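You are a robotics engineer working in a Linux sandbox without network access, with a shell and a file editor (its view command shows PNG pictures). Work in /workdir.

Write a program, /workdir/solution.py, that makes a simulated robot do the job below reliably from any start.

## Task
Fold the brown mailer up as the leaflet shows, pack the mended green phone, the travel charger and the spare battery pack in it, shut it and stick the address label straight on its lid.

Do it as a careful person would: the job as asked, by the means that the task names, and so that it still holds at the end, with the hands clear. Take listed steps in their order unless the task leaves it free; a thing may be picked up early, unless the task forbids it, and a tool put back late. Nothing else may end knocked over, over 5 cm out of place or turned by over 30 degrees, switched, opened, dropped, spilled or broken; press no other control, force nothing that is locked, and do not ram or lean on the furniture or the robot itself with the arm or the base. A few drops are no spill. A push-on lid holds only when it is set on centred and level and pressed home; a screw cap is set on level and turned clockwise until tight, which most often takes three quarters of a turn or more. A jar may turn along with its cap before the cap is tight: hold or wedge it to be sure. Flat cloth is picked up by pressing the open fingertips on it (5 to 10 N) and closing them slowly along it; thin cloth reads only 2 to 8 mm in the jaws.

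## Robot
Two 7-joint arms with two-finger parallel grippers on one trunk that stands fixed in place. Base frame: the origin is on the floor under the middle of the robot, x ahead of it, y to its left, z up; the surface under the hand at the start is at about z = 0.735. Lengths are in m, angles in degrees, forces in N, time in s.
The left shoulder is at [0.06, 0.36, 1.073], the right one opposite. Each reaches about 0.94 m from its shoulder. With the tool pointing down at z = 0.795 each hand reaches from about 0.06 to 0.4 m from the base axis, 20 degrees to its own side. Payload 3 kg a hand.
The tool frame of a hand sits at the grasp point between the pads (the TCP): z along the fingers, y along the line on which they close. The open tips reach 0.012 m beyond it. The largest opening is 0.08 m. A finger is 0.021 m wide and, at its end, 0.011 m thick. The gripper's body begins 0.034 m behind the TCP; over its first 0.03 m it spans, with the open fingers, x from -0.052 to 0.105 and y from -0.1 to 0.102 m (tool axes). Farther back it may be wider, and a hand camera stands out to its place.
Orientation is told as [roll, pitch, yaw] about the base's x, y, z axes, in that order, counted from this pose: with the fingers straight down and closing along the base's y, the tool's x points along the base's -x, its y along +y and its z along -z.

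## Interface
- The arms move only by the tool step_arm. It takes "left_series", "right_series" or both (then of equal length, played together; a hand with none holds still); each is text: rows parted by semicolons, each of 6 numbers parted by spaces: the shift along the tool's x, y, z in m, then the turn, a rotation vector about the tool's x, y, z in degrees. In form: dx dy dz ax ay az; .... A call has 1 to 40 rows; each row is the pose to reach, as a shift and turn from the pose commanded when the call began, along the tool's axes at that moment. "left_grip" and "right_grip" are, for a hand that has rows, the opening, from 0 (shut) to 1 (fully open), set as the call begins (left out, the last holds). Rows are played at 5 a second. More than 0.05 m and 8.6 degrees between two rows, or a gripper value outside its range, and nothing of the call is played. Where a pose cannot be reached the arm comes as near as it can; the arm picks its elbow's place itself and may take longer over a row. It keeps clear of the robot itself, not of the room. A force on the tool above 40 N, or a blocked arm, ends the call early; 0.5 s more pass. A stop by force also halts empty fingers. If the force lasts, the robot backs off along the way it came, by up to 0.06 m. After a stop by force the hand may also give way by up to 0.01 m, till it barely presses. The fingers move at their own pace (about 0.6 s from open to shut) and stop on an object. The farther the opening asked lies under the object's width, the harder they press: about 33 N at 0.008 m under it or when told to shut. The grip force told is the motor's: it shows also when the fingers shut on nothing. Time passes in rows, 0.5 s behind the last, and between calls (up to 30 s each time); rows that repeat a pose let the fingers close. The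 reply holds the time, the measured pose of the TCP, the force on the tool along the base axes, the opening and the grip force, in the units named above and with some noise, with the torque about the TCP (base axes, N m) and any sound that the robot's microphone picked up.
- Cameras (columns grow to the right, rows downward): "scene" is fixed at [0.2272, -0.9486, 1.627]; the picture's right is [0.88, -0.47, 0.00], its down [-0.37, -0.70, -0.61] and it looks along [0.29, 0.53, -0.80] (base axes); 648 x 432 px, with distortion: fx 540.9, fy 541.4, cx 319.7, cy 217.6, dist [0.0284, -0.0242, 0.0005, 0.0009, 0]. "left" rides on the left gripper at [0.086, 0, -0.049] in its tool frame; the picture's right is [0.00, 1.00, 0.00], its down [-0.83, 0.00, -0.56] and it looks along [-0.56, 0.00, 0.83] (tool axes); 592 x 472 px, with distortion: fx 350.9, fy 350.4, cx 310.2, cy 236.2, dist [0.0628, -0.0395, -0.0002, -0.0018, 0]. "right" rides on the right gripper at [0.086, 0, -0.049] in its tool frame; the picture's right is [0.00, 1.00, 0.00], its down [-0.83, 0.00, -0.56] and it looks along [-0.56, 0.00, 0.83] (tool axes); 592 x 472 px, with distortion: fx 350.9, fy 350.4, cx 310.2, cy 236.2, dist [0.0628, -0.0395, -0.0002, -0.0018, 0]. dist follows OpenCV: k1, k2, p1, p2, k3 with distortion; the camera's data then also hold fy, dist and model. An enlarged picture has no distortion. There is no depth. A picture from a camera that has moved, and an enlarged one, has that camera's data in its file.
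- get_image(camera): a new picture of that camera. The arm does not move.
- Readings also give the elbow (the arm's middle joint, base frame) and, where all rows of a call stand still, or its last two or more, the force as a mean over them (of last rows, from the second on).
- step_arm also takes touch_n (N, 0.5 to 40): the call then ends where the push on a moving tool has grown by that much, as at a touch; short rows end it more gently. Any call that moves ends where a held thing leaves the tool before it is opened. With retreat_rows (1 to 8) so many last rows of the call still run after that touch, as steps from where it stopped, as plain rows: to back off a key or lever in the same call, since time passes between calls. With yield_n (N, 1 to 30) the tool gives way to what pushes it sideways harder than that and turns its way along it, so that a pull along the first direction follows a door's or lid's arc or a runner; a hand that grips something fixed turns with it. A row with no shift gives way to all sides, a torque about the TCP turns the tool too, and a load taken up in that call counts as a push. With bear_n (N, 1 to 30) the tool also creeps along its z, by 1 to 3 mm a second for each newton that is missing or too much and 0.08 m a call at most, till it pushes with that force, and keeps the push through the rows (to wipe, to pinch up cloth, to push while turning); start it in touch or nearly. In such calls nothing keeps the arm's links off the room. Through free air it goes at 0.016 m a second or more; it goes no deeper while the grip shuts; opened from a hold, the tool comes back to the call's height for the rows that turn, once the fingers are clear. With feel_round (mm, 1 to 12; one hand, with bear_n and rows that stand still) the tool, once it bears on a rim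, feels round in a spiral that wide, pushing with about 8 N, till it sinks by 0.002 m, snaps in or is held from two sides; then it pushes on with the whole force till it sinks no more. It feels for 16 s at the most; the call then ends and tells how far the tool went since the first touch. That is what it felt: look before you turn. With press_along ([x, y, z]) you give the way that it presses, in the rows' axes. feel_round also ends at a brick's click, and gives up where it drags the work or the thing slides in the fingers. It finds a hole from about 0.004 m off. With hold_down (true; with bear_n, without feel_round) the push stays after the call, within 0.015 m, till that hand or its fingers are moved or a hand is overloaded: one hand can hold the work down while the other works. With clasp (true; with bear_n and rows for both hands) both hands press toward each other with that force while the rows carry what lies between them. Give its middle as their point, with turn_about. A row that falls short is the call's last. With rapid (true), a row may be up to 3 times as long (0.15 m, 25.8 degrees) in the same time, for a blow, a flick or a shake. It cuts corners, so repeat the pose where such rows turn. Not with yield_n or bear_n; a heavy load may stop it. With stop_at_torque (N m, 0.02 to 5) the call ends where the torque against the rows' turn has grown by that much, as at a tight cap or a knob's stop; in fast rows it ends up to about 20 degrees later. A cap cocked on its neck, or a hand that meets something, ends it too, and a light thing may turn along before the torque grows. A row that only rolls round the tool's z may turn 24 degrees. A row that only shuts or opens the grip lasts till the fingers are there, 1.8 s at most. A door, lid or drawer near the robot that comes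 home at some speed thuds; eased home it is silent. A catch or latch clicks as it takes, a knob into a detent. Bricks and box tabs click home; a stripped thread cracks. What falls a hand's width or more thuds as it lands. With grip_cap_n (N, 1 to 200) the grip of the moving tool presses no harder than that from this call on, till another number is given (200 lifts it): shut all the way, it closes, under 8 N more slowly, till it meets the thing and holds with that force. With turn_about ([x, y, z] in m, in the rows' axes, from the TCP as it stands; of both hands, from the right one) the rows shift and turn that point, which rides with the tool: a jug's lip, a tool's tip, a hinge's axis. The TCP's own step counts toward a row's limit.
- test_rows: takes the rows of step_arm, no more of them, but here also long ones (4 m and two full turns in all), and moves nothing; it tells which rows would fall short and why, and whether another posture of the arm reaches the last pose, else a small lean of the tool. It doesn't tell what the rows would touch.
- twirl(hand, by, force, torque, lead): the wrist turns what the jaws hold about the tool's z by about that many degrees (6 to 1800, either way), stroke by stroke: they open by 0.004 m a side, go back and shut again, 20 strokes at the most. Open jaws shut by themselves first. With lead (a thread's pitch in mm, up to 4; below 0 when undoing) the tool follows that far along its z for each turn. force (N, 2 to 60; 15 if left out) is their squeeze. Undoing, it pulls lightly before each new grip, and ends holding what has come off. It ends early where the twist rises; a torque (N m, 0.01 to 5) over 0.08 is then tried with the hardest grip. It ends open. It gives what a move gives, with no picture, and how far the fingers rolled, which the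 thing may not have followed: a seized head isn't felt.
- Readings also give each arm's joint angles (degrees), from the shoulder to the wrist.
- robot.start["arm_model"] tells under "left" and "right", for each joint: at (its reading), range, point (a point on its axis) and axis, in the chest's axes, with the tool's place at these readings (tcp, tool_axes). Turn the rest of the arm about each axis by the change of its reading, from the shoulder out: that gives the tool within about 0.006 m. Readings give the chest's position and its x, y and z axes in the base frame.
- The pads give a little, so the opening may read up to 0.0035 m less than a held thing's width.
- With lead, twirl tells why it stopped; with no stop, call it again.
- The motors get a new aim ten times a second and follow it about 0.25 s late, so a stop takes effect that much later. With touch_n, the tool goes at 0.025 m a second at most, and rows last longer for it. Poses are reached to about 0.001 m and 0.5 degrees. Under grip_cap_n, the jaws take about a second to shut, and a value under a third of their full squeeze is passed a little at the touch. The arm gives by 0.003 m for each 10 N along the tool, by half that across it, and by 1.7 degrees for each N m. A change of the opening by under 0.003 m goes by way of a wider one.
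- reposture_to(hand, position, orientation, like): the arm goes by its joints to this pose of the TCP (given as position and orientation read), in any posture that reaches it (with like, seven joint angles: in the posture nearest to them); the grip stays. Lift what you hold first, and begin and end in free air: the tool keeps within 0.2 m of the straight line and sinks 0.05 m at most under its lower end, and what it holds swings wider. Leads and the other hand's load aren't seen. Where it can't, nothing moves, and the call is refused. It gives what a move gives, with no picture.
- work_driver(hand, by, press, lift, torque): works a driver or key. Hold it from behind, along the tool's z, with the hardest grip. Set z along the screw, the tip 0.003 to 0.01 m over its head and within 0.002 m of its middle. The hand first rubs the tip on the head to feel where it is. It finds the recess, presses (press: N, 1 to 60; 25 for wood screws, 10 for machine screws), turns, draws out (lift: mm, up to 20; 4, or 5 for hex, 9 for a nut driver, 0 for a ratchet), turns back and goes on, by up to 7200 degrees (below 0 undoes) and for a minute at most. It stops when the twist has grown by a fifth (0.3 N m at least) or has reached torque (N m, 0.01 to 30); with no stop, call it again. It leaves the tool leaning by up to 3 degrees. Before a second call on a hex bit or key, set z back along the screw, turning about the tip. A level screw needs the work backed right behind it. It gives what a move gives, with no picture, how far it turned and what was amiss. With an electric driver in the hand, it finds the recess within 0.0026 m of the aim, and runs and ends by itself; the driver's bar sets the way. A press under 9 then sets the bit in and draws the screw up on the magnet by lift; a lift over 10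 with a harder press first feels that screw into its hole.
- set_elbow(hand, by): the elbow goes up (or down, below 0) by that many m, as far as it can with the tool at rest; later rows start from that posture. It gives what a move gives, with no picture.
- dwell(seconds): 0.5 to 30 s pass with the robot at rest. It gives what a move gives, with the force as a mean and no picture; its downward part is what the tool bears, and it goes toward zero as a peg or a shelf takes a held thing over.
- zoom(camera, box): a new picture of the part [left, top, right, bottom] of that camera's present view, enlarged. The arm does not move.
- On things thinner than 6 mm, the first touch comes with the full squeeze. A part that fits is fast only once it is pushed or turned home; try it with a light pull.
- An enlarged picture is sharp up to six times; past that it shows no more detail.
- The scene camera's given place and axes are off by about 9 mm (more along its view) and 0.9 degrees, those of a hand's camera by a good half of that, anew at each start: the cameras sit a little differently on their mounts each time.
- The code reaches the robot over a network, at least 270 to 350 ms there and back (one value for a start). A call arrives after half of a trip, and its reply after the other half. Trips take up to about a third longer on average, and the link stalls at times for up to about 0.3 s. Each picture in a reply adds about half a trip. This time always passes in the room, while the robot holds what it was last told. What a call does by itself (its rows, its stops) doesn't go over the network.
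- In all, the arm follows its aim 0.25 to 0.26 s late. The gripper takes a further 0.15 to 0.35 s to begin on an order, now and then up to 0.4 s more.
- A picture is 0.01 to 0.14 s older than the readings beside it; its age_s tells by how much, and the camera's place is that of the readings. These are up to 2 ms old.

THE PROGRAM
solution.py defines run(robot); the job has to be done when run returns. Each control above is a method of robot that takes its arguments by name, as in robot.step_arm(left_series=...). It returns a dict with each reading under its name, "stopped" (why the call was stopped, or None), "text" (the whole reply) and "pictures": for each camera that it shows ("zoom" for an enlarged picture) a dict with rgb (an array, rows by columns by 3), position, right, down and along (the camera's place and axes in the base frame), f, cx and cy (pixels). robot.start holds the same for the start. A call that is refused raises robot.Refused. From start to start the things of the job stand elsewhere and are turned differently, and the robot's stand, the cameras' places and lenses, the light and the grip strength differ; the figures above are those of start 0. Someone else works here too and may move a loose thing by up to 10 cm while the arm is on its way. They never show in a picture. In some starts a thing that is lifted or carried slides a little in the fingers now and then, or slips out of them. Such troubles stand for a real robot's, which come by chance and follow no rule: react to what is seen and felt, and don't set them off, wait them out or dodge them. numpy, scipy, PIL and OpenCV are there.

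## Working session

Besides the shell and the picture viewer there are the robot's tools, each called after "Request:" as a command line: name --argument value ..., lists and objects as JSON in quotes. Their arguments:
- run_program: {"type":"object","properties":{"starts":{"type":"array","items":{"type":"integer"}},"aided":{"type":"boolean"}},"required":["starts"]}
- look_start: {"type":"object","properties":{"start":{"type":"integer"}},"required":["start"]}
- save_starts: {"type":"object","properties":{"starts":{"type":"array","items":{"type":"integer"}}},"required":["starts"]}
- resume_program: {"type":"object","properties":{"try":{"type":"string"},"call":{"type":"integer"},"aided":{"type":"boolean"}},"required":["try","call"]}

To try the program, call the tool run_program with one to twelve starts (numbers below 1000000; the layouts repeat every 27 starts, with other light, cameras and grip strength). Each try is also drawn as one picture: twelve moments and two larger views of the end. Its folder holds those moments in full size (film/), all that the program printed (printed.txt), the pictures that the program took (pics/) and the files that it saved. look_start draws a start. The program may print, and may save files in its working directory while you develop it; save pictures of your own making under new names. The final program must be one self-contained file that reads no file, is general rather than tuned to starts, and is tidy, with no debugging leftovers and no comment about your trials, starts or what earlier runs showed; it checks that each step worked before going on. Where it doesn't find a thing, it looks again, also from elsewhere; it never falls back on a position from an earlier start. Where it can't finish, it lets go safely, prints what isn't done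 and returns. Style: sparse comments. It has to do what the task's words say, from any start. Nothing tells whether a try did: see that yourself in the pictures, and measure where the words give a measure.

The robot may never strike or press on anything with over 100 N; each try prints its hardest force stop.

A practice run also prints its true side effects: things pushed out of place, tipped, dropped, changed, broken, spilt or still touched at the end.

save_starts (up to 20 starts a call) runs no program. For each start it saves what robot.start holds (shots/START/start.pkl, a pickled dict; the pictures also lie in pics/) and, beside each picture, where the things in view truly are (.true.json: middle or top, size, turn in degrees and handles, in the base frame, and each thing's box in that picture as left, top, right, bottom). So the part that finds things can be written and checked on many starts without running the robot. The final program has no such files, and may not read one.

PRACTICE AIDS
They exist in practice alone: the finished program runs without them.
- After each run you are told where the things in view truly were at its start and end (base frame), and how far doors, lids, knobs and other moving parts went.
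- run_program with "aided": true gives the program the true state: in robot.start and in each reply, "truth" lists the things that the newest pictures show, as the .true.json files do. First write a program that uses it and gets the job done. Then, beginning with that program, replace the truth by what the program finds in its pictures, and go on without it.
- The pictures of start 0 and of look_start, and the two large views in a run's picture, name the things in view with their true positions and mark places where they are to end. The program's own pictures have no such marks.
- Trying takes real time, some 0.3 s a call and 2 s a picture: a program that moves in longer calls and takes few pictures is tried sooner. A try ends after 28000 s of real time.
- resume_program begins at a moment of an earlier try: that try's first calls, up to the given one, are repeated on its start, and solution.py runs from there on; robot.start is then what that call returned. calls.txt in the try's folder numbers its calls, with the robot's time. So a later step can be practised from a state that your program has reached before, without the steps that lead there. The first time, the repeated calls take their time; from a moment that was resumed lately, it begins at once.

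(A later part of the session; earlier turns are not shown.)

Request:
run_program --starts '[20,21]' --aided false

```text
start 20: the program ran to its end; ended at 1522 s after 649 calls; force stops 1, the hardest at 42 N; side effects: none; picture: runs/106_start20/film.png
truly, at the start (base frame, m): brown mailer middle [0.634, -0.361, 0.738], turned -149.0 degrees; mended green phone middle [0.513, -0.665, 0.743], turned 66.0 degrees; brown mailer inside top [0.636, -0.365, 0.74], turned -149.0 degrees; travel charger middle [0.733, -0.682, 0.745], turned -63.0 degrees; spare battery pack middle [0.627, -0.695, 0.743], turned -40.0 degrees; address label middle [0.476, 0.018, 0.81], turned -87.0 degrees; brown mailer right inner wall middle [0.471, -0.461, 0.738], turned to -0.0 degrees (shut 90.0, open 0.0); brown mailer right wall top middle [0.499, -0.444, 0.738], turned to -0.0 degrees (shut 90.0, open 0.0); brown mailer right outer wall middle [0.528, -0.426, 0.738], turned to -0.0 degrees (shut 90.0, open 0.0); brown mailer right back ear middle [0.58, -0.489, 0.738], turned to 0.0 degrees (shut 90.0, open 0.0); label feeder middle [0.519, 0.02, 0.772], turned -87.0 degrees; brown mailer right front ear middle [0.496, -0.352, 0.738], turned to -0.0 degrees (shut 90.0, open 0.0); brown mailer right lid wing middle [0.63, -0.555, 0.738], turned to 0.0 degrees (shut 90.0, open 0.0); brown mailer back wall middle [0.677, -0.432, 0.738], turned to -0.0 degrees (shut 90.0, open 0.0); brown mailer front wall middle [0.591, -0.292, 0.738], turned to 0.0 degrees (shut 90.0, open 0.0); brown mailer lid middle [0.719, -0.5, 0.738], turned to -0.0 degrees (shut 90.0, open 0.0)
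truly, at the end (base frame, m): brown mailer middle [0.506, -0.275, 0.738], turned -83.0 degrees; brown mailer inside top [0.51, -0.275, 0.74], turned -83.0 degrees; address label middle [0.508, -0.278, 0.799], turned -83.0 degrees; brown mailer lid middle [0.511, -0.275, 0.797], turned to 95.9 degrees (shut 90.0, open 0.0); brown mailer right wall top middle [0.517, -0.365, 0.8], turned to 90.1 degrees (shut 90.0, open 0.0); brown mailer left wall top middle [0.495, -0.186, 0.8], turned to 89.9 degrees (shut 90.0, open 0.0); brown mailer back wall middle [0.559, -0.269, 0.769], turned to 86.7 degrees (shut 90.0, open 0.0); brown mailer right lid wing middle [0.522, -0.356, 0.775], turned to 89.0 degrees (shut 90.0, open 0.0); brown mailer left lid wing middle [0.503, -0.198, 0.775], turned to 103.0 degrees (shut 90.0, open 0.0); brown mailer right back ear middle [0.548, -0.361, 0.769], turned to 89.4 degrees (shut 90.0, open 0.0); brown mailer tuck flap middle [0.46, -0.281, 0.768], turned to 83.0 degrees (shut 90.0, open 0.0); brown mailer right inner wall middle [0.517, -0.361, 0.77], turned to 89.3 degrees (shut 90.0, open 0.0); brown mailer left back ear middle [0.526, -0.182, 0.769], turned to 89.4 degrees (shut 90.0, open 0.0); brown mailer front wall middle [0.452, -0.282, 0.769], turned to 84.1 degrees (shut 90.0, open 0.0); brown mailer left inner wall middle [0.496, -0.19, 0.77], turned to 89.5 degrees (shut 90.0, open 0.0); brown mailer right outer wall middle [0.518, -0.368, 0.769], turned to 89.5 degrees (shut 90.0, open 0.0)
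truly, parts that move: brown mailer right inner wall turns from 90 (shut) to 0 (open) degrees: -0 at the start, -0 to 111 on the way, 89.3 at the end; brown mailer right wall top turns from 90 (shut) to 0 (open) degrees: -0 at the start, -1.2 to 98.8 on the way, 90.1 at the end; brown mailer right outer wall turns from 90 (shut) to 0 (open) degrees: -0 at the start, -4.3 to 90.4 on the way, 89.5 at the end; brown mailer right back ear turns from 90 (shut) to 0 (open) degrees: 0 at the start, -25.5 to 157.1 on the way, 89.4 at the end; brown mailer right front ear turns from 90 (shut) to 0 (open) degrees: -0 at the start, -30.1 to 167.1 on the way, 89.4 at the end; brown mailer right lid wing turns from 90 (shut) to 0 (open) degrees: 0 at the start, -16.3 to 153 on the way, 89 at the end; brown mailer back wall turns from 90 (shut) to 0 (open) degrees: -0 at the start, -0.1 to 147.8 on the way, 86.7 at the end; brown mailer front wall turns from 90 (shut) to 0 (open) degrees: 0 at the start, -0.1 to 149.6 on the way, 84.1 at the end
The mailer is folded, packed, shut and labelled.

start 21: the program ran to its end; ended at 1555 s after 652 calls; force stops 0; side effects: none; picture: runs/106_start21/film.png
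truly, at the start (base frame, m): brown mailer middle [0.469, -0.439, 0.738], turned -126.0 degrees; mended green phone middle [0.347, -0.703, 0.743], turned 160.0 degrees; brown mailer inside top [0.473, -0.441, 0.74], turned -126.0 degrees; travel charger middle [0.626, -0.678, 0.745], turned 16.0 degrees; spare battery pack middle [0.446, -0.727, 0.743], turned 178.0 degrees; address label middle [0.465, -0.032, 0.81], turned -90.0 degrees; label feeder middle [0.508, -0.032, 0.772], turned -90.0 degrees; brown mailer right outer wall middle [0.397, -0.54, 0.738], turned to -0.0 degrees (shut 90.0, open 0.0); pressure plate middle [0.605, 0.12, 0.749], turned -90.0 degrees; brown mailer right wall top middle [0.378, -0.567, 0.738], turned to -0.0 degrees (shut 90.0, open 0.0); brown mailer right back ear middle [0.47, -0.577, 0.738], turned to 0.0 degrees (shut 90.0, open 0.0); brown mailer right inner wall middle [0.359, -0.594, 0.738], turned to -0.0 degrees (shut 90.0, open 0.0); brown mailer right front ear middle [0.339, -0.484, 0.738], turned to -0.0 degrees (shut 90.0, open 0.0); brown mailer back wall middle [0.536, -0.487, 0.738], turned to -0.0 degrees (shut 90.0, open 0.0); brown mailer right lid wing middle [0.541, -0.618, 0.738], turned to 0.0 degrees (shut 90.0, open 0.0); brown mailer front wall middle [0.403, -0.391, 0.738], turned to 0.0 degrees (shut 90.0, open 0.0)
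truly, at the end (base frame, m): brown mailer middle [0.52, -0.274, 0.738], turned -89.0 degrees; brown mailer inside top [0.524, -0.274, 0.74], turned -89.0 degrees; address label middle [0.522, -0.274, 0.799], turned -89.0 degrees; brown mailer lid middle [0.522, -0.274, 0.797], turned to 92.9 degrees (shut 90.0, open 0.0); brown mailer right wall top middle [0.522, -0.364, 0.799], turned to 92.2 degrees (shut 90.0, open 0.0); brown mailer left wall top middle [0.518, -0.183, 0.799], turned to 92.2 degrees (shut 90.0, open 0.0); brown mailer back wall middle [0.572, -0.273, 0.769], turned to 89.8 degrees (shut 90.0, open 0.0); brown mailer left lid wing middle [0.521, -0.197, 0.775], turned to 102.9 degrees (shut 90.0, open 0.0); brown mailer right lid wing middle [0.525, -0.356, 0.775], turned to 89.0 degrees (shut 90.0, open 0.0); brown mailer tuck flap middle [0.472, -0.275, 0.768], turned to 86.4 degrees (shut 90.0, open 0.0); brown mailer right back ear middle [0.551, -0.363, 0.768], turned to 89.4 degrees (shut 90.0, open 0.0); brown mailer right inner wall middle [0.522, -0.36, 0.77], turned to 87.1 degrees (shut 90.0, open 0.0); brown mailer left back ear middle [0.547, -0.183, 0.768], turned to 89.4 degrees (shut 90.0, open 0.0); brown mailer left inner wall middle [0.519, -0.187, 0.77], turned to 87.1 degrees (shut 90.0, open 0.0); brown mailer front wall middle [0.466, -0.275, 0.769], turned to 84.9 degrees (shut 90.0, open 0.0); brown mailer right outer wall middle [0.522, -0.367, 0.769], turned to 89.5 degrees (shut 90.0, open 0.0)
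truly, parts that move: brown mailer right outer wall turns from 90 (shut) to 0 (open) degrees: -0 at the start, -1.9 to 90.4 on the way, 89.5 at the end; brown mailer right wall top turns from 90 (shut) to 0 (open) degrees: -0 at the start, -1.2 to 98.5 on the way, 92.2 at the end; brown mailer right back ear turns from 90 (shut) to 0 (open) degrees: 0 at the start, -30.1 to 158 on the way, 89.4 at the end; brown mailer right inner wall turns from 90 (shut) to 0 (open) degrees: -0 at the start, -0.1 to 109.8 on the way, 87.1 at the end; brown mailer right front ear turns from 90 (shut) to 0 (open) degrees: -0 at the start, -28.5 to 168.5 on the way, 89.4 at the end; brown mailer back wall turns from 90 (shut) to 0 (open) degrees: -0 at the start, -0.1 to 149.2 on the way, 89.8 at the end; brown mailer right lid wing turns from 90 (shut) to 0 (open) degrees: 0 at the start, -18 to 158.3 on the way, 89 at the end; brown mailer front wall turns from 90 (shut) to 0 (open) degrees: 0 at the start, 0 to 149.2 on the way, 84.9 at the end
The mailer is folded, packed, shut and labelled.
```

View /workdir/runs/106_start20/film.png

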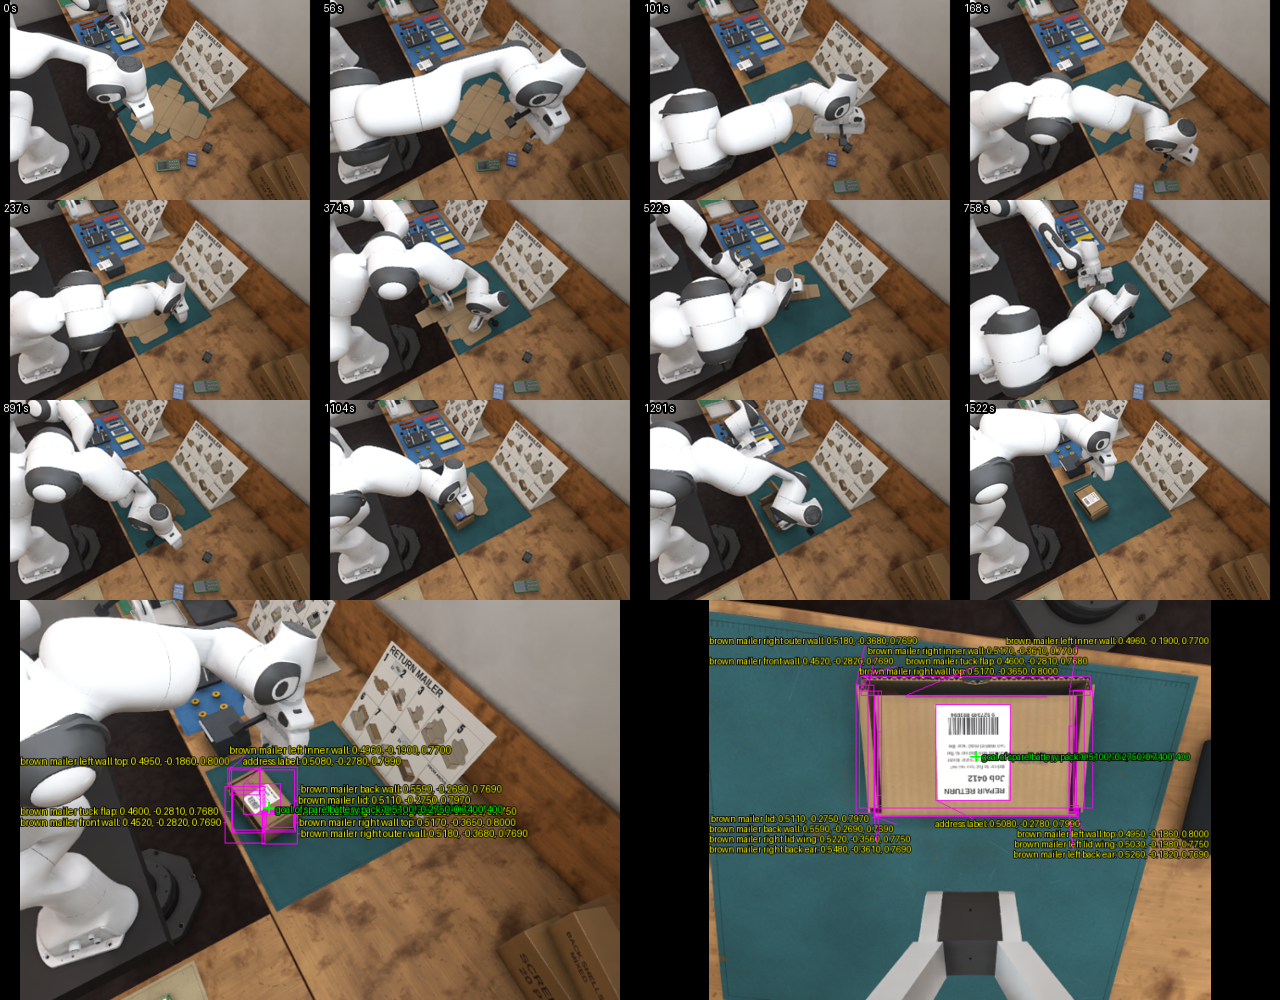

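```bash
cd /workdir; cat runs/106_start2*/printed.txt; ls runs/106_start20/pics | wc -l; ls runs/106_start20/pics | tail -24 | tr '\n' ' '
```

```text
The mailer is folded, packed, shut and labelled.
The mailer is folded, packed, shut and labelled.
130
562_right.json 562_right.png 575_right.json 575_right.png 578_right.json 578_right.png 589_right.json 589_right.png 600_right.json 600_right.png 631_right.json 631_right.png 650_right.json 650_right.png 660_right.json 660_right.png 663_right.json 663_right.png 677_right.json 677_right.png 708_right.json 708_right.png 711_right.json 711_right.png 
```

Request:
run_program --starts '[54,55,56,57,59,62,64,22,23,24,25,26]' --aided false

```text
start 54: the program ran to its end; ended at 1807 s after 754 calls; force stops 0; side effects: none; picture: runs/107_start54/film.png
truly, at the start (base frame, m): brown mailer middle [0.656, -0.478, 0.739], turned 29.0 degrees; mended green phone middle [0.543, -0.722, 0.743], turned -79.0 degrees; brown mailer inside top [0.654, -0.474, 0.74], turned 29.0 degrees; travel charger middle [0.598, -0.63, 0.75], turned -175.0 degrees; spare battery pack middle [0.655, -0.726, 0.743], turned 80.0 degrees; address label middle [0.533, -0.034, 0.81], turned -89.0 degrees; label feeder middle [0.576, -0.033, 0.772], turned -89.0 degrees; thumb nut middle [0.49, 0.105, 0.744], turned 90.0 degrees; thumb nut middle [0.565, 0.105, 0.744], turned 90.0 degrees; brown mailer left lid wing middle [0.486, -0.388, 0.739], turned to 0.0 degrees (shut 90.0, open 0.0); thumb nut middle [0.49, 0.175, 0.744], turned 90.0 degrees; thumb nut middle [0.565, 0.175, 0.744], turned 90.0 degrees; brown mailer left back ear middle [0.519, -0.463, 0.739], turned to 0.0 degrees (shut 90.0, open 0.0);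 pressure plate middle [0.705, 0.12, 0.749], turned -90.0 degrees; brown mailer left inner wall middle [0.49, -0.572, 0.739], turned to 0.0 degrees (shut 90.0, open 0.0); brown mailer left wall top middle [0.519, -0.555, 0.739], turned to 0.0 degrees (shut 90.0, open 0.0)
truly, at the end (base frame, m): brown mailer middle [0.514, -0.275, 0.738], turned -84.0 degrees; brown mailer inside top [0.518, -0.274, 0.74], turned -84.0 degrees; address label middle [0.519, -0.276, 0.799], turned -84.0 degrees; brown mailer lid middle [0.517, -0.274, 0.797], turned to 93.7 degrees (shut 90.0, open 0.0); brown mailer left wall top middle [0.505, -0.185, 0.799], turned to 92.8 degrees (shut 90.0, open 0.0); brown mailer right wall top middle [0.523, -0.364, 0.799], turned to 91.0 degrees (shut 90.0, open 0.0); brown mailer back wall middle [0.566, -0.269, 0.769], turned to 89.0 degrees (shut 90.0, open 0.0); brown mailer left lid wing middle [0.51, -0.197, 0.775], turned to 102.8 degrees (shut 90.0, open 0.0); brown mailer right lid wing middle [0.526, -0.356, 0.775], turned to 89.0 degrees (shut 90.0, open 0.0); brown mailer tuck flap middle [0.466, -0.279, 0.768], turned to 85.5 degrees (shut 90.0, open 0.0); brown mailer left back ear middle [0.534, -0.182, 0.768], turned to 89.4 degrees (shut 90.0, open 0.0); brown mailer left inner wall middle [0.505, -0.189, 0.77], turned to 86.5 degrees (shut 90.0, open 0.0); brown mailer right back ear middle [0.552, -0.361, 0.768], turned to 89.4 degrees (shut 90.0, open 0.0); brown mailer front wall middle [0.46, -0.28, 0.769], turned to 84.7 degrees (shut 90.0, open 0.0); brown mailer right inner wall middle [0.523, -0.361, 0.77], turned to 88.4 degrees (shut 90.0, open 0.0); brown mailer left outer wall middle [0.505, -0.181, 0.769],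 turned to 89.5 degrees (shut 90.0, open 0.0)
truly, parts that move: brown mailer left lid wing turns from 90 (shut) to 0 (open) degrees: 0 at the start, 0 to 172 on the way, 102.8 at the end; brown mailer left back ear turns from 90 (shut) to 0 (open) degrees: 0 at the start, -34.6 to 152.9 on the way, 89.4 at the end; brown mailer left inner wall turns from 90 (shut) to 0 (open) degrees: 0 at the start, -0.5 to 109.8 on the way, 86.5 at the end; brown mailer left wall top turns from 90 (shut) to 0 (open) degrees: 0 at the start, -0.2 to 95.9 on the way, 92.8 at the end; brown mailer back wall turns from 90 (shut) to 0 (open) degrees: 0 at the start, -0.1 to 150.4 on the way, 89 at the end; brown mailer lid turns from 90 (shut) to 0 (open) degrees: 0 at the start, -74.4 to 93.7 on the way, 93.7 at the end; brown mailer left outer wall turns from 90 (shut) to 0 (open) degrees: 0 at the start, -0.2 to 90.5 on the way, 89.5 at the end; brown mailer right back ear turns from 90 (shut) to 0 (open) degrees: -0 at the start, -34.6 to 156 on the way, 89.4 at the end
While locking the right wall: the wall is not between the fingers.
The mailer is folded, packed, shut and labelled.

start 55: the program ran to its end; ended at 2092 s after 916 calls; force stops 0; side effects: none; picture: runs/107_start55/film.png
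truly, at the start (base frame, m): brown mailer middle [0.5, -0.385, 0.738], turned 130.0 degrees; mended green phone middle [0.437, -0.705, 0.743], turned 26.0 degrees; brown mailer inside top [0.497, -0.387, 0.74], turned 130.0 degrees; travel charger middle [0.576, -0.642, 0.745], turned -149.0 degrees; spare battery pack middle [0.824, -0.61, 0.743], turned 66.0 degrees; address label middle [0.523, 0.015, 0.81], turned -90.0 degrees; label feeder middle [0.566, 0.015, 0.772], turned -90.0 degrees; thumb nut middle [0.515, 0.155, 0.744], turned 90.0 degrees; pressure plate middle [0.655, 0.17, 0.749], turned -90.0 degrees; thumb nut middle [0.44, 0.155, 0.744], turned 90.0 degrees; brown mailer left lid wing middle [0.444, -0.569, 0.738], turned to 0.0 degrees (shut 90.0, open 0.0); brown mailer lid middle [0.376, -0.49, 0.738], turned to -0.0 degrees (shut 90.0, open 0.0); brown mailer tuck flap middle [0.318, -0.54, 0.738], turned to -0.0 degrees (shut 90.0, open 0.0); thumb nut middle [0.515, 0.225, 0.744], turned 90.0 degrees; brown mailer left back ear middle [0.512, -0.522, 0.738], turned to 0.0 degrees (shut 90.0, open 0.0); brown mailer back wall middle [0.437, -0.438, 0.738], turned to -0.0 degrees (shut 90.0, open 0.0)
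truly, at the end (base frame, m): brown mailer middle [0.512, -0.276, 0.738], turned -83.0 degrees; brown mailer inside top [0.516, -0.276, 0.74], turned -83.0 degrees; address label middle [0.517, -0.275, 0.799], turned -83.0 degrees; brown mailer lid middle [0.518, -0.275, 0.797], turned to 96.5 degrees (shut 90.0, open 0.0); brown mailer right wall top middle [0.523, -0.366, 0.8], turned to 89.0 degrees (shut 90.0, open 0.0); brown mailer left wall top middle [0.501, -0.186, 0.8], turned to 85.7 degrees (shut 90.0, open 0.0); brown mailer back wall middle [0.565, -0.269, 0.769], turned to 86.1 degrees (shut 90.0, open 0.0); brown mailer left lid wing middle [0.509, -0.199, 0.775], turned to 103.1 degrees (shut 90.0, open 0.0); brown mailer right lid wing middle [0.529, -0.357, 0.775], turned to 89.0 degrees (shut 90.0, open 0.0); brown mailer right back ear middle [0.554, -0.362, 0.769], turned to 89.4 degrees (shut 90.0, open 0.0); brown mailer left back ear middle [0.532, -0.183, 0.769], turned to 89.4 degrees (shut 90.0, open 0.0); brown mailer tuck flap middle [0.466, -0.282, 0.768], turned to 82.3 degrees (shut 90.0, open 0.0); brown mailer right inner wall middle [0.523, -0.362, 0.77], turned to 90.4 degrees (shut 90.0, open 0.0); brown mailer left inner wall middle [0.501, -0.19, 0.77], turned to 93.6 degrees (shut 90.0, open 0.0); brown mailer front wall middle [0.458, -0.283, 0.769], turned to 83.6 degrees (shut 90.0, open 0.0); brown mailer right outer wall middle [0.523, -0.369, 0.769], turned to 89.5 degrees (shut 90.0, open 0.0)
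truly, parts that move: brown mailer left lid wing turns from 90 (shut) to 0 (open) degrees: 0 at the start, 0 to 172 on the way, 103.1 at the end; brown mailer lid turns from 90 (shut) to 0 (open) degrees: -0 at the start, -72.9 to 96.5 on the way, 96.5 at the end; brown mailer tuck flap turns from 90 (shut) to 0 (open) degrees: -0 at the start, -0.1 to 108.2 on the way, 82.3 at the end; brown mailer left back ear turns from 90 (shut) to 0 (open) degrees: 0 at the start, -29.7 to 148.8 on the way, 89.4 at the end; brown mailer back wall turns from 90 (shut) to 0 (open) degrees: -0 at the start, -0.1 to 149.2 on the way, 86.1 at the end; brown mailer right lid wing turns from 90 (shut) to 0 (open) degrees: -0 at the start, -19.2 to 154.3 on the way, 89 at the end; brown mailer right back ear turns from 90 (shut) to 0 (open) degrees: 0 at the start, -29.7 to 154.9 on the way, 89.4 at the end; brown mailer left outer wall turns from 90 (shut) to 0 (open) degrees: -0 at the start, -0.1 to 91.8 on the way, 89.5 at the end
While packing the battery: stopped in row 4 (right hand): the arm was blocked (arm near the robot's body); the commanded pose is now the measured one.
The mailer is folded, packed, shut and labelled.

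start 56: the program ran to its end; ended at 1765 s after 750 calls; force stops 2, the hardest at 47 N; side effects: none; picture: runs/107_start56/film.png
truly, at the start (base frame, m): brown mailer middle [0.556, -0.543, 0.739], turned -31.0 degrees; mended green phone middle [0.422, -0.592, 0.747], turned -109.0 degrees; brown mailer inside top [0.558, -0.539, 0.74], turned -31.0 degrees; travel charger middle [0.43, -0.713, 0.745], turned 131.0 degrees; spare battery pack middle [0.788, -0.6, 0.746], turned -107.0 degrees; address label middle [0.523, 0.015, 0.81], turned -90.0 degrees; label feeder middle [0.566, 0.015, 0.772], turned -90.0 degrees; brown mailer left inner wall middle [0.392, -0.445, 0.739], turned to -0.0 degrees (shut 90.0, open 0.0); brown mailer left wall top middle [0.421, -0.462, 0.739], turned to -0.0 degrees (shut 90.0, open 0.0); brown mailer left outer wall middle [0.45, -0.479, 0.739], turned to -0.1 degrees (shut 90.0, open 0.0); brown mailer left back ear middle [0.501, -0.416, 0.739], turned to -0.0 degrees (shut 90.0, open 0.0); brown mailer left front ear middle [0.418, -0.554, 0.739], turned to 0.6 degrees (shut 90.0, open 0.0); pressure plate middle [0.655, 0.17, 0.749], turned -90.0 degrees; thumb nut middle [0.515, 0.155, 0.744], turned 90.0 degrees; brown mailer left lid wing middle [0.55, -0.35, 0.739], turned to -0.0 degrees (shut 90.0, open 0.0); brown mailer back wall middle [0.598, -0.472, 0.739], turned to -0.3 degrees (shut 90.0, open 0.0)
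truly, at the end (base frame, m): brown mailer middle [0.516, -0.274, 0.738], turned -88.0 degrees; brown mailer inside top [0.52, -0.274, 0.74], turned -88.0 degrees; address label middle [0.52, -0.274, 0.799], turned -88.0 degrees; brown mailer lid middle [0.521, -0.274, 0.797], turned to 96.2 degrees (shut 90.0, open 0.0); brown mailer right wall top middle [0.519, -0.365, 0.8], turned to 89.3 degrees (shut 90.0, open 0.0); brown mailer left wall top middle [0.512, -0.184, 0.8], turned to 89.4 degrees (shut 90.0, open 0.0); brown mailer back wall middle [0.569, -0.272, 0.769], turned to 86.5 degrees (shut 90.0, open 0.0); brown mailer left lid wing middle [0.519, -0.197, 0.775], turned to 103.0 degrees (shut 90.0, open 0.0); brown mailer right lid wing middle [0.525, -0.357, 0.775], turned to 89.0 degrees (shut 90.0, open 0.0); brown mailer tuck flap middle [0.469, -0.276, 0.768], turned to 82.7 degrees (shut 90.0, open 0.0); brown mailer right back ear middle [0.55, -0.363, 0.769], turned to 89.4 degrees (shut 90.0, open 0.0); brown mailer left back ear middle [0.543, -0.183, 0.769], turned to 89.4 degrees (shut 90.0, open 0.0); brown mailer right inner wall middle [0.519, -0.361, 0.77], turned to 90.0 degrees (shut 90.0, open 0.0); brown mailer left inner wall middle [0.512, -0.188, 0.77], turned to 89.9 degrees (shut 90.0, open 0.0); brown mailer front wall middle [0.461, -0.277, 0.769], turned to 83.8 degrees (shut 90.0, open 0.0); brown mailer right outer wall middle [0.519, -0.368, 0.769], turned to 89.5 degrees (shut 90.0, open 0.0)
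truly, parts that move: brown mailer left inner wall turns from 90 (shut) to 0 (open) degrees: -0 at the start, -0 to 109.1 on the way, 89.9 at the end; brown mailer left wall top turns from 90 (shut) to 0 (open) degrees: -0 at the start, -0.1 to 90.4 on the way, 89.4 at the end; brown mailer left outer wall turns from 90 (shut) to 0 (open) degrees: -0.1 at the start, -0.2 to 92.2 on the way, 89.5 at the end; brown mailer left back ear turns from 90 (shut) to 0 (open) degrees: -0 at the start, -27.9 to 148.6 on the way, 89.4 at the end; brown mailer left front ear turns from 90 (shut) to 0 (open) degrees: 0.6 at the start, -9.8 to 153.9 on the way, 89.4 at the end; brown mailer left lid wing turns from 90 (shut) to 0 (open) degrees: -0 at the start, -1.6 to 172 on the way, 103 at the end; brown mailer back wall turns from 90 (shut) to 0 (open) degrees: -0.3 at the start, -0.3 to 148.9 on the way, 86.5 at the end; brown mailer right back ear turns from 90 (shut) to 0 (open) degrees: 0.1 at the start, -27.9 to 153.9 on the way, 89.4 at the end
While packing the battery: it has slipped.
The mailer is folded, packed, shut and labelled.

start 57: the program ran to its end; ended at 1475 s after 609 calls; force stops 0; side effects: none; picture: runs/107_start57/film.png
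truly, at the start (base frame, m): brown mailer middle [0.608, -0.251, 0.738], turned 135.0 degrees; mended green phone middle [0.678, -0.736, 0.743], turned 92.0 degrees; brown mailer inside top [0.605, -0.254, 0.74], turned 135.0 degrees; travel charger middle [0.537, -0.718, 0.745], turned -96.0 degrees; spare battery pack middle [0.502, -0.609, 0.743], turned -108.0 degrees; address label middle [0.58, 0.013, 0.81], turned -89.0 degrees; label feeder middle [0.623, 0.014, 0.772], turned -89.0 degrees; brown mailer tuck flap middle [0.438, -0.419, 0.738], turned to -0.0 degrees (shut 90.0, open 0.0); brown mailer right front ear middle [0.586, -0.114, 0.738], turned to -0.0 degrees (shut 90.0, open 0.0); thumb nut middle [0.565, 0.155, 0.744], turned 90.0 degrees; brown mailer right inner wall middle [0.473, -0.116, 0.738], turned to -0.0 degrees (shut 90.0, open 0.0); brown mailer right wall top middle [0.496, -0.139, 0.738], turned to -0.0 degrees (shut 90.0, open 0.0); brown mailer lid middle [0.493, -0.365, 0.738], turned to -0.0 degrees (shut 90.0, open 0.0); thumb nut middle [0.49, 0.155, 0.744], turned 90.0 degrees; brown mailer right lid wing middle [0.419, -0.291, 0.738], turned to 0.0 degrees (shut 90.0, open 0.0); brown mailer right outer wall middle [0.52, -0.163, 0.738], turned to -0.0 degrees (shut 90.0, open 0.0)
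truly, at the end (base frame, m): brown mailer middle [0.508, -0.274, 0.738], turned -83.0 degrees; brown mailer inside top [0.512, -0.274, 0.74], turned -83.0 degrees; address label middle [0.511, -0.273, 0.799], turned -83.0 degrees; brown mailer lid middle [0.512, -0.274, 0.797], turned to 95.2 degrees (shut 90.0, open 0.0); brown mailer left wall top middle [0.498, -0.185, 0.799], turned to 93.1 degrees (shut 90.0, open 0.0); brown mailer right wall top middle [0.519, -0.364, 0.8], turned to 89.6 degrees (shut 90.0, open 0.0); brown mailer back wall middle [0.561, -0.268, 0.769], turned to 87.5 degrees (shut 90.0, open 0.0); brown mailer left lid wing middle [0.504, -0.197, 0.775], turned to 102.9 degrees (shut 90.0, open 0.0); brown mailer right lid wing middle [0.523, -0.356, 0.775], turned to 89.0 degrees (shut 90.0, open 0.0); brown mailer left back ear middle [0.528, -0.181, 0.769], turned to 89.4 degrees (shut 90.0, open 0.0); brown mailer tuck flap middle [0.461, -0.28, 0.768], turned to 83.8 degrees (shut 90.0, open 0.0); brown mailer right back ear middle [0.549, -0.36, 0.769], turned to 89.4 degrees (shut 90.0, open 0.0); brown mailer left inner wall middle [0.498, -0.189, 0.769], turned to 86.2 degrees (shut 90.0, open 0.0); brown mailer right inner wall middle [0.518, -0.36, 0.77], turned to 89.7 degrees (shut 90.0, open 0.0); brown mailer front wall middle [0.454, -0.281, 0.769], turned to 84.6 degrees (shut 90.0, open 0.0); brown mailer left outer wall middle [0.497, -0.182, 0.769], turned to 89.5 degrees (shut 90.0, open 0.0)
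truly, parts that move: brown mailer tuck flap turns from 90 (shut) to 0 (open) degrees: -0 at the start, -0 to 111.8 on the way, 83.8 at the end; brown mailer right front ear turns from 90 (shut) to 0 (open) degrees: -0 at the start, -27.5 to 165.4 on the way, 89.4 at the end; brown mailer right inner wall turns from 90 (shut) to 0 (open) degrees: -0 at the start, -0 to 110.9 on the way, 89.7 at the end; brown mailer right wall top turns from 90 (shut) to 0 (open) degrees: -0 at the start, -1.2 to 97 on the way, 89.6 at the end; brown mailer lid turns from 90 (shut) to 0 (open) degrees: -0 at the start, -75.3 to 95.2 on the way, 95.2 at the end; brown mailer right lid wing turns from 90 (shut) to 0 (open) degrees: 0 at the start, -16.7 to 161.9 on the way, 89 at the end; brown mailer right outer wall turns from 90 (shut) to 0 (open) degrees: -0 at the start, -2.7 to 90.4 on the way, 89.5 at the end; brown mailer left lid wing turns from 90 (shut) to 0 (open) degrees: 0 at the start, 0 to 172 on the way, 102.9 at the end
The mailer is folded, packed, shut and labelled.

start 59: the program ran to its end; ended at 1560 s after 665 calls; force stops 0; side effects: none; picture: runs/107_start59/film.png
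truly, at the start (base frame, m): brown mailer middle [0.591, -0.381, 0.738], turned 88.0 degrees; mended green phone middle [0.423, -0.707, 0.743], turned -87.0 degrees; brown mailer inside top [0.587, -0.381, 0.74], turned 88.0 degrees; travel charger middle [0.546, -0.668, 0.745], turned -78.0 degrees; spare battery pack middle [0.637, -0.667, 0.743], turned -69.0 degrees; address label middle [0.462, -0.038, 0.81], turned -89.0 degrees; label feeder middle [0.505, -0.037, 0.772], turned -89.0 degrees; brown mailer right inner wall middle [0.596, -0.19, 0.738], turned to -0.0 degrees (shut 90.0, open 0.0); brown mailer left lid wing middle [0.426, -0.481, 0.738], turned to 0.0 degrees (shut 90.0, open 0.0); brown mailer right wall top middle [0.595, -0.223, 0.738], turned to -0.0 degrees (shut 90.0, open 0.0); brown mailer right back ear middle [0.513, -0.266, 0.738], turned to 0.0 degrees (shut 90.0, open 0.0); brown mailer right lid wing middle [0.431, -0.272, 0.738], turned to 0.0 degrees (shut 90.0, open 0.0); thumb nut middle [0.465, 0.105, 0.744], turned 90.0 degrees; brown mailer tuck flap middle [0.352, -0.374, 0.738], turned to -0.0 degrees (shut 90.0, open 0.0); brown mailer right outer wall middle [0.594, -0.257, 0.738], turned to -0.0 degrees (shut 90.0, open 0.0); brown mailer lid middle [0.429, -0.377, 0.738], turned to -0.0 degrees (shut 90.0, open 0.0)
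truly, at the end (base frame, m): brown mailer middle [0.521, -0.274, 0.738], turned -88.0 degrees; brown mailer inside top [0.525, -0.274, 0.74], turned -88.0 degrees; address label middle [0.526, -0.276, 0.799], turned -87.0 degrees; brown mailer lid middle [0.525, -0.274, 0.797], turned to 95.0 degrees (shut 90.0, open 0.0); brown mailer left wall top middle [0.518, -0.184, 0.799], turned to 91.1 degrees (shut 90.0, open 0.0); brown mailer right wall top middle [0.524, -0.364, 0.799], turned to 90.9 degrees (shut 90.0, open 0.0); brown mailer back wall middle [0.574, -0.272, 0.769], turned to 87.6 degrees (shut 90.0, open 0.0); brown mailer left lid wing middle [0.523, -0.197, 0.775], turned to 102.9 degrees (shut 90.0, open 0.0); brown mailer right lid wing middle [0.529, -0.356, 0.775], turned to 89.0 degrees (shut 90.0, open 0.0); brown mailer left back ear middle [0.548, -0.183, 0.768], turned to 89.4 degrees (shut 90.0, open 0.0); brown mailer tuck flap middle [0.474, -0.276, 0.768], turned to 84.0 degrees (shut 90.0, open 0.0); brown mailer left inner wall middle [0.518, -0.188, 0.77], turned to 88.2 degrees (shut 90.0, open 0.0); brown mailer right back ear middle [0.554, -0.363, 0.768], turned to 89.4 degrees (shut 90.0, open 0.0); brown mailer right inner wall middle [0.524, -0.361, 0.77], turned to 88.4 degrees (shut 90.0, open 0.0); brown mailer front wall middle [0.467, -0.276, 0.769], turned to 85.1 degrees (shut 90.0, open 0.0); brown mailer left outer wall middle [0.518, -0.181, 0.769], turned to 89.5 degrees (shut 90.0, open 0.0)
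truly, parts that move: brown mailer right inner wall turns from 90 (shut) to 0 (open) degrees: -0 at the start, -0.2 to 110.2 on the way, 88.4 at the end; brown mailer left lid wing turns from 90 (shut) to 0 (open) degrees: 0 at the start, -1.2 to 172 on the way, 102.9 at the end; brown mailer right wall top turns from 90 (shut) to 0 (open) degrees: -0 at the start, -1.2 to 95.5 on the way, 90.9 at the end; brown mailer right back ear turns from 90 (shut) to 0 (open) degrees: 0 at the start, -36.3 to 160.6 on the way, 89.4 at the end; brown mailer right lid wing turns from 90 (shut) to 0 (open) degrees: 0 at the start, -20.7 to 158.9 on the way, 89 at the end; brown mailer tuck flap turns from 90 (shut) to 0 (open) degrees: -0 at the start, -0 to 114.6 on the way, 84 at the end; brown mailer right outer wall turns from 90 (shut) to 0 (open) degrees: -0 at the start, -0.6 to 90.7 on the way, 89.5 at the end; brown mailer lid turns from 90 (shut) to 0 (open) degrees: -0 at the start, -74.2 to 95 on the way, 95 at the end
The mailer is folded, packed, shut and labelled.

start 62: the program ran to its end; ended at 1535 s after 649 calls; force stops 0; side effects: none; picture: runs/107_start62/film.png
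truly, at the start (base frame, m): brown mailer middle [0.47, -0.364, 0.738], turned -102.0 degrees; mended green phone middle [0.41, -0.639, 0.743], turned 100.0 degrees; brown mailer inside top [0.474, -0.364, 0.74], turned -102.0 degrees; travel charger middle [0.517, -0.763, 0.745], turned -76.0 degrees; spare battery pack middle [0.721, -0.733, 0.743], turned 151.0 degrees; address label middle [0.539, -0.03, 0.81], turned -92.0 degrees; label feeder middle [0.582, -0.031, 0.772], turned -92.0 degrees; brown mailer left inner wall middle [0.51, -0.177, 0.738], turned to -0.0 degrees (shut 90.0, open 0.0); thumb nut middle [0.515, 0.105, 0.744], turned 90.0 degrees; thumb nut middle [0.44, 0.105, 0.744], turned 90.0 degrees; brown mailer left wall top middle [0.503, -0.209, 0.738], turned to -0.0 degrees (shut 90.0, open 0.0); brown mailer left outer wall middle [0.496, -0.242, 0.738], turned to -0.0 degrees (shut 90.0, open 0.0); brown mailer left front ear middle [0.415, -0.237, 0.738], turned to -0.0 degrees (shut 90.0, open 0.0); brown mailer right outer wall middle [0.444, -0.485, 0.738], turned to -0.0 degrees (shut 90.0, open 0.0); brown mailer right wall top middle [0.437, -0.518, 0.738], turned to -0.0 degrees (shut 90.0, open 0.0); brown mailer right front ear middle [0.368, -0.457, 0.738], turned to -0.0 degrees (shut 90.0, open 0.0)
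truly, at the end (base frame, m): brown mailer middle [0.507, -0.274, 0.738], turned -83.0 degrees; brown mailer inside top [0.511, -0.273, 0.74], turned -83.0 degrees; address label middle [0.511, -0.273, 0.799], turned -82.0 degrees; brown mailer lid middle [0.512, -0.273, 0.797], turned to 96.4 degrees (shut 90.0, open 0.0); brown mailer right wall top middle [0.518, -0.363, 0.8], turned to 87.7 degrees (shut 90.0, open 0.0); brown mailer left wall top middle [0.496, -0.184, 0.8], turned to 88.6 degrees (shut 90.0, open 0.0); brown mailer back wall middle [0.56, -0.267, 0.769], turned to 86.2 degrees (shut 90.0, open 0.0); brown mailer left lid wing middle [0.504, -0.197, 0.775], turned to 103.0 degrees (shut 90.0, open 0.0); brown mailer right lid wing middle [0.523, -0.355, 0.775], turned to 89.0 degrees (shut 90.0, open 0.0); brown mailer right back ear middle [0.548, -0.36, 0.769], turned to 89.4 degrees (shut 90.0, open 0.0); brown mailer left back ear middle [0.527, -0.181, 0.769], turned to 89.4 degrees (shut 90.0, open 0.0); brown mailer tuck flap middle [0.461, -0.279, 0.768], turned to 82.4 degrees (shut 90.0, open 0.0); brown mailer right inner wall middle [0.517, -0.36, 0.77], turned to 91.6 degrees (shut 90.0, open 0.0); brown mailer left inner wall middle [0.497, -0.188, 0.77], turned to 90.7 degrees (shut 90.0, open 0.0); brown mailer front wall middle [0.453, -0.28, 0.769], turned to 83.8 degrees (shut 90.0, open 0.0); brown mailer right outer wall middle [0.518, -0.367, 0.769], turned to 89.5 degrees (shut 90.0, open 0.0)
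truly, parts that move: brown mailer left inner wall turns from 90 (shut) to 0 (open) degrees: -0 at the start, -0.2 to 111.1 on the way, 90.7 at the end; brown mailer left wall top turns from 90 (shut) to 0 (open) degrees: -0 at the start, -0.1 to 89.8 on the way, 88.6 at the end; brown mailer left outer wall turns from 90 (shut) to 0 (open) degrees: -0 at the start, -0 to 91.6 on the way, 89.5 at the end; brown mailer left front ear turns from 90 (shut) to 0 (open) degrees: -0 at the start, -10.2 to 157.1 on the way, 89.4 at the end; brown mailer right outer wall turns from 90 (shut) to 0 (open) degrees: -0 at the start, -2 to 90.4 on the way, 89.5 at the end; brown mailer right wall top turns from 90 (shut) to 0 (open) degrees: -0 at the start, -1.2 to 92.7 on the way, 87.7 at the end; brown mailer right front ear turns from 90 (shut) to 0 (open) degrees: -0 at the start, -28.1 to 169.7 on the way, 89.4 at the end; brown mailer right inner wall turns from 90 (shut) to 0 (open) degrees: -0 at the start, -0 to 109.1 on the way, 91.6 at the end
The mailer is folded, packed, shut and labelled.

start 64: the program ran to its end; ended at 1624 s after 673 calls; force stops 0; side effects: none; picture: runs/107_start64/film.png
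truly, at the start (base frame, m): brown mailer middle [0.437, -0.342, 0.738], turned -99.0 degrees; mended green phone middle [0.349, -0.674, 0.743], turned -160.0 degrees; brown mailer inside top [0.441, -0.343, 0.74], turned -99.0 degrees; travel charger middle [0.482, -0.625, 0.745], turned 124.0 degrees; spare battery pack middle [0.575, -0.665, 0.743], turned -141.0 degrees; address label middle [0.458, 0.022, 0.81], turned -89.0 degrees; label feeder middle [0.501, 0.023, 0.772], turned -89.0 degrees; brown mailer right inner wall middle [0.406, -0.53, 0.738], turned to -0.0 degrees (shut 90.0, open 0.0); brown mailer right wall top middle [0.411, -0.498, 0.738], turned to -0.0 degrees (shut 90.0, open 0.0); brown mailer right outer wall middle [0.417, -0.464, 0.738], turned to -0.0 degrees (shut 90.0, open 0.0); brown mailer left inner wall middle [0.468, -0.154, 0.738], turned to -0.0 degrees (shut 90.0, open 0.0); brown mailer right front ear middle [0.339, -0.44, 0.738], turned to -0.0 degrees (shut 90.0, open 0.0); pressure plate middle [0.555, 0.17, 0.749], turned -90.0 degrees; brown mailer left wall top middle [0.462, -0.186, 0.738], turned to -0.0 degrees (shut 90.0, open 0.0); brown mailer right back ear middle [0.498, -0.466, 0.738], turned to 0.0 degrees (shut 90.0, open 0.0); thumb nut middle [0.415, 0.155, 0.744], turned 90.0 degrees
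truly, at the end (base frame, m): brown mailer middle [0.509, -0.275, 0.738], turned -83.0 degrees; brown mailer inside top [0.513, -0.274, 0.74], turned -83.0 degrees; address label middle [0.511, -0.275, 0.799], turned -83.0 degrees; brown mailer lid middle [0.511, -0.275, 0.797], turned to 93.6 degrees (shut 90.0, open 0.0); brown mailer left wall top middle [0.497, -0.185, 0.799], turned to 91.9 degrees (shut 90.0, open 0.0); brown mailer right wall top middle [0.52, -0.364, 0.8], turned to 89.9 degrees (shut 90.0, open 0.0); brown mailer back wall middle [0.56, -0.268, 0.769], turned to 89.1 degrees (shut 90.0, open 0.0); brown mailer left lid wing middle [0.502, -0.198, 0.776], turned to 103.0 degrees (shut 90.0, open 0.0); brown mailer right lid wing middle [0.523, -0.356, 0.775], turned to 89.0 degrees (shut 90.0, open 0.0); brown mailer tuck flap middle [0.461, -0.281, 0.768], turned to 85.6 degrees (shut 90.0, open 0.0); brown mailer left back ear middle [0.526, -0.182, 0.768], turned to 89.4 degrees (shut 90.0, open 0.0); brown mailer left inner wall middle [0.497, -0.189, 0.77], turned to 87.4 degrees (shut 90.0, open 0.0); brown mailer right back ear middle [0.549, -0.36, 0.768], turned to 89.4 degrees (shut 90.0, open 0.0); brown mailer right inner wall middle [0.52, -0.361, 0.77], turned to 89.5 degrees (shut 90.0, open 0.0); brown mailer front wall middle [0.455, -0.282, 0.769], turned to 85.1 degrees (shut 90.0, open 0.0); brown mailer left outer wall middle [0.496, -0.182, 0.769], turned to 89.5 degrees (shut 90.0, open 0.0)
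truly, parts that move: brown mailer right inner wall turns from 90 (shut) to 0 (open) degrees: -0 at the start, -0.1 to 110.8 on the way, 89.5 at the end; brown mailer right wall top turns from 90 (shut) to 0 (open) degrees: -0 at the start, -1.2 to 99 on the way, 89.9 at the end; brown mailer right outer wall turns from 90 (shut) to 0 (open) degrees: -0 at the start, -0.9 to 90.4 on the way, 89.5 at the end; brown mailer left inner wall turns from 90 (shut) to 0 (open) degrees: -0 at the start, -0 to 110.7 on the way, 87.4 at the end; brown mailer right front ear turns from 90 (shut) to 0 (open) degrees: -0 at the start, -28.3 to 165.1 on the way, 89.4 at the end; brown mailer left wall top turns from 90 (shut) to 0 (open) degrees: -0 at the start, -0 to 98.9 on the way, 91.9 at the end; brown mailer right back ear turns from 90 (shut) to 0 (open) degrees: 0 at the start, -35.2 to 163.7 on the way, 89.4 at the end; brown mailer back wall turns from 90 (shut) to 0 (open) degrees: -0 at the start, -0.1 to 150.7 on the way, 89.1 at the end
The mailer is folded, packed, shut and labelled.

start 22: the program ran to its end; ended at 1802 s after 753 calls; force stops 1, the hardest at 40 N; side effects: pk box right inner is still touched; picture: runs/107_start22/film.png
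truly, at the start (base frame, m): brown mailer middle [0.55, -0.594, 0.741], turned 131.0 degrees; mended green phone middle [0.34, -0.769, 0.747], turned -20.0 degrees; brown mailer inside top [0.547, -0.597, 0.742], turned 131.0 degrees; travel charger middle [0.496, -0.718, 0.75], turned 16.0 degrees; spare battery pack middle [0.595, -0.725, 0.748], turned 54.0 degrees; address label middle [0.473, -0.135, 0.81], turned -90.0 degrees; label feeder middle [0.516, -0.135, 0.772], turned -90.0 degrees; thumb nut middle [0.465, 0.005, 0.744], turned 90.0 degrees; thumb nut middle [0.39, 0.005, 0.744], turned 90.0 degrees; thumb nut middle [0.465, 0.075, 0.744], turned 90.0 degrees; pressure plate middle [0.605, 0.02, 0.749], turned -90.0 degrees; thumb nut middle [0.39, 0.075, 0.744], turned 90.0 degrees; brown mailer right inner wall middle [0.424, -0.451, 0.742], turned to 0.0 degrees (shut 90.0, open 0.0); brown mailer right wall top middle [0.445, -0.476, 0.742], turned to 0.0 degrees (shut 90.0, open 0.0); yellow rubber pad middle [0.605, 0.11, 0.747], turned -90.0 degrees; brown mailer right outer wall middle [0.468, -0.501, 0.742], turned to -0.3 degrees (shut 90.0, open 0.0)
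truly, at the end (base frame, m): brown mailer middle [0.333, -0.417, 0.739], turned -172.0 degrees; brown mailer inside top [0.334, -0.421, 0.741], turned -172.0 degrees; spare battery pack middle [0.537, -0.918, 0.743], turned 54.0 degrees; address label middle [0.473, -0.135, 0.81], turned -90.0 degrees; screen press base middle [0.427, 0.2, 0.774], turned -90.0 degrees; cross bar middle [0.425, 0.363, 0.741], turned -90.0 degrees; brown mailer back wall middle [0.345, -0.498, 0.739], turned to -0.0 degrees (shut 90.0, open 0.0); brown mailer right back ear middle [0.233, -0.512, 0.74], turned to -0.1 degrees (shut 90.0, open 0.0); brown mailer right outer wall middle [0.21, -0.434, 0.74], turned to 1.4 degrees (shut 90.0, open 0.0); cross bar middle [0.425, 0.415, 0.741], turned -90.0 degrees; white phone body middle [0.605, 0.29, 0.747], turned -90.0 degrees; thumb nut middle [0.465, 0.075, 0.744], turned 90.0 degrees; thumb nut middle [0.39, 0.075, 0.744], turned 90.0 degrees; new screen middle [0.605, 0.2, 0.745], turned -90.0 degrees; brown mailer right wall top middle [0.177, -0.439, 0.741], turned to -0.6 degrees (shut 90.0, open 0.0); brown mailer lid middle [0.356, -0.577, 0.739], turned to 0.0 degrees (shut 90.0, open 0.0)
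truly, parts that move: brown mailer right inner wall turns from 90 (shut) to 0 (open) degrees: 0 at the start, 0 to 0 on the way, 0 at the end; brown mailer right wall top turns from 90 (shut) to 0 (open) degrees: 0 at the start, -0.6 to 0 on the way, -0.6 at the end; brown mailer right outer wall turns from 90 (shut) to 0 (open) degrees: -0.3 at the start, -0.3 to 1.9 on the way, 1.4 at the end; brown mailer right lid wing turns from 90 (shut) to 0 (open) degrees: -0 at the start, -0.1 to -0 on the way, -0.1 at the end; brown mailer right back ear turns from 90 (shut) to 0 (open) degrees: -0 at the start, -0.1 to -0 on the way, -0.1 at the end; brown mailer lid turns from 90 (shut) to 0 (open) degrees: 0 at the start, 0 to 0.1 on the way, 0 at the end; brown mailer back wall turns from 90 (shut) to 0 (open) degrees: 0.1 at the start, -0.1 to 0.2 on the way, -0 at the end; brown mailer tuck flap turns from 90 (shut) to 0 (open) degrees: -0.1 at the start, -0.2 to -0 on the way, -0 at the end
While raising the front wall: the mailer would not slide.
While raising the front wall: the mailer would not slide.
While raising the front wall: the mailer would not slide.
While raising the front wall: the mailer would not slide.
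Stopped: raising the front wall did not work.
Not done: raising the front wall, raising the back wall, folding the left ears in, locking the left wall, folding the right ears in, locking the right wall, bending the lid back, packing the battery, packing the charger, packing the phone, shutting the lid, sticking the label on.

start 23: the program ran to its end; ended at 1637 s after 697 calls; force stops 0; side effects: none; picture: runs/107_start23/film.png
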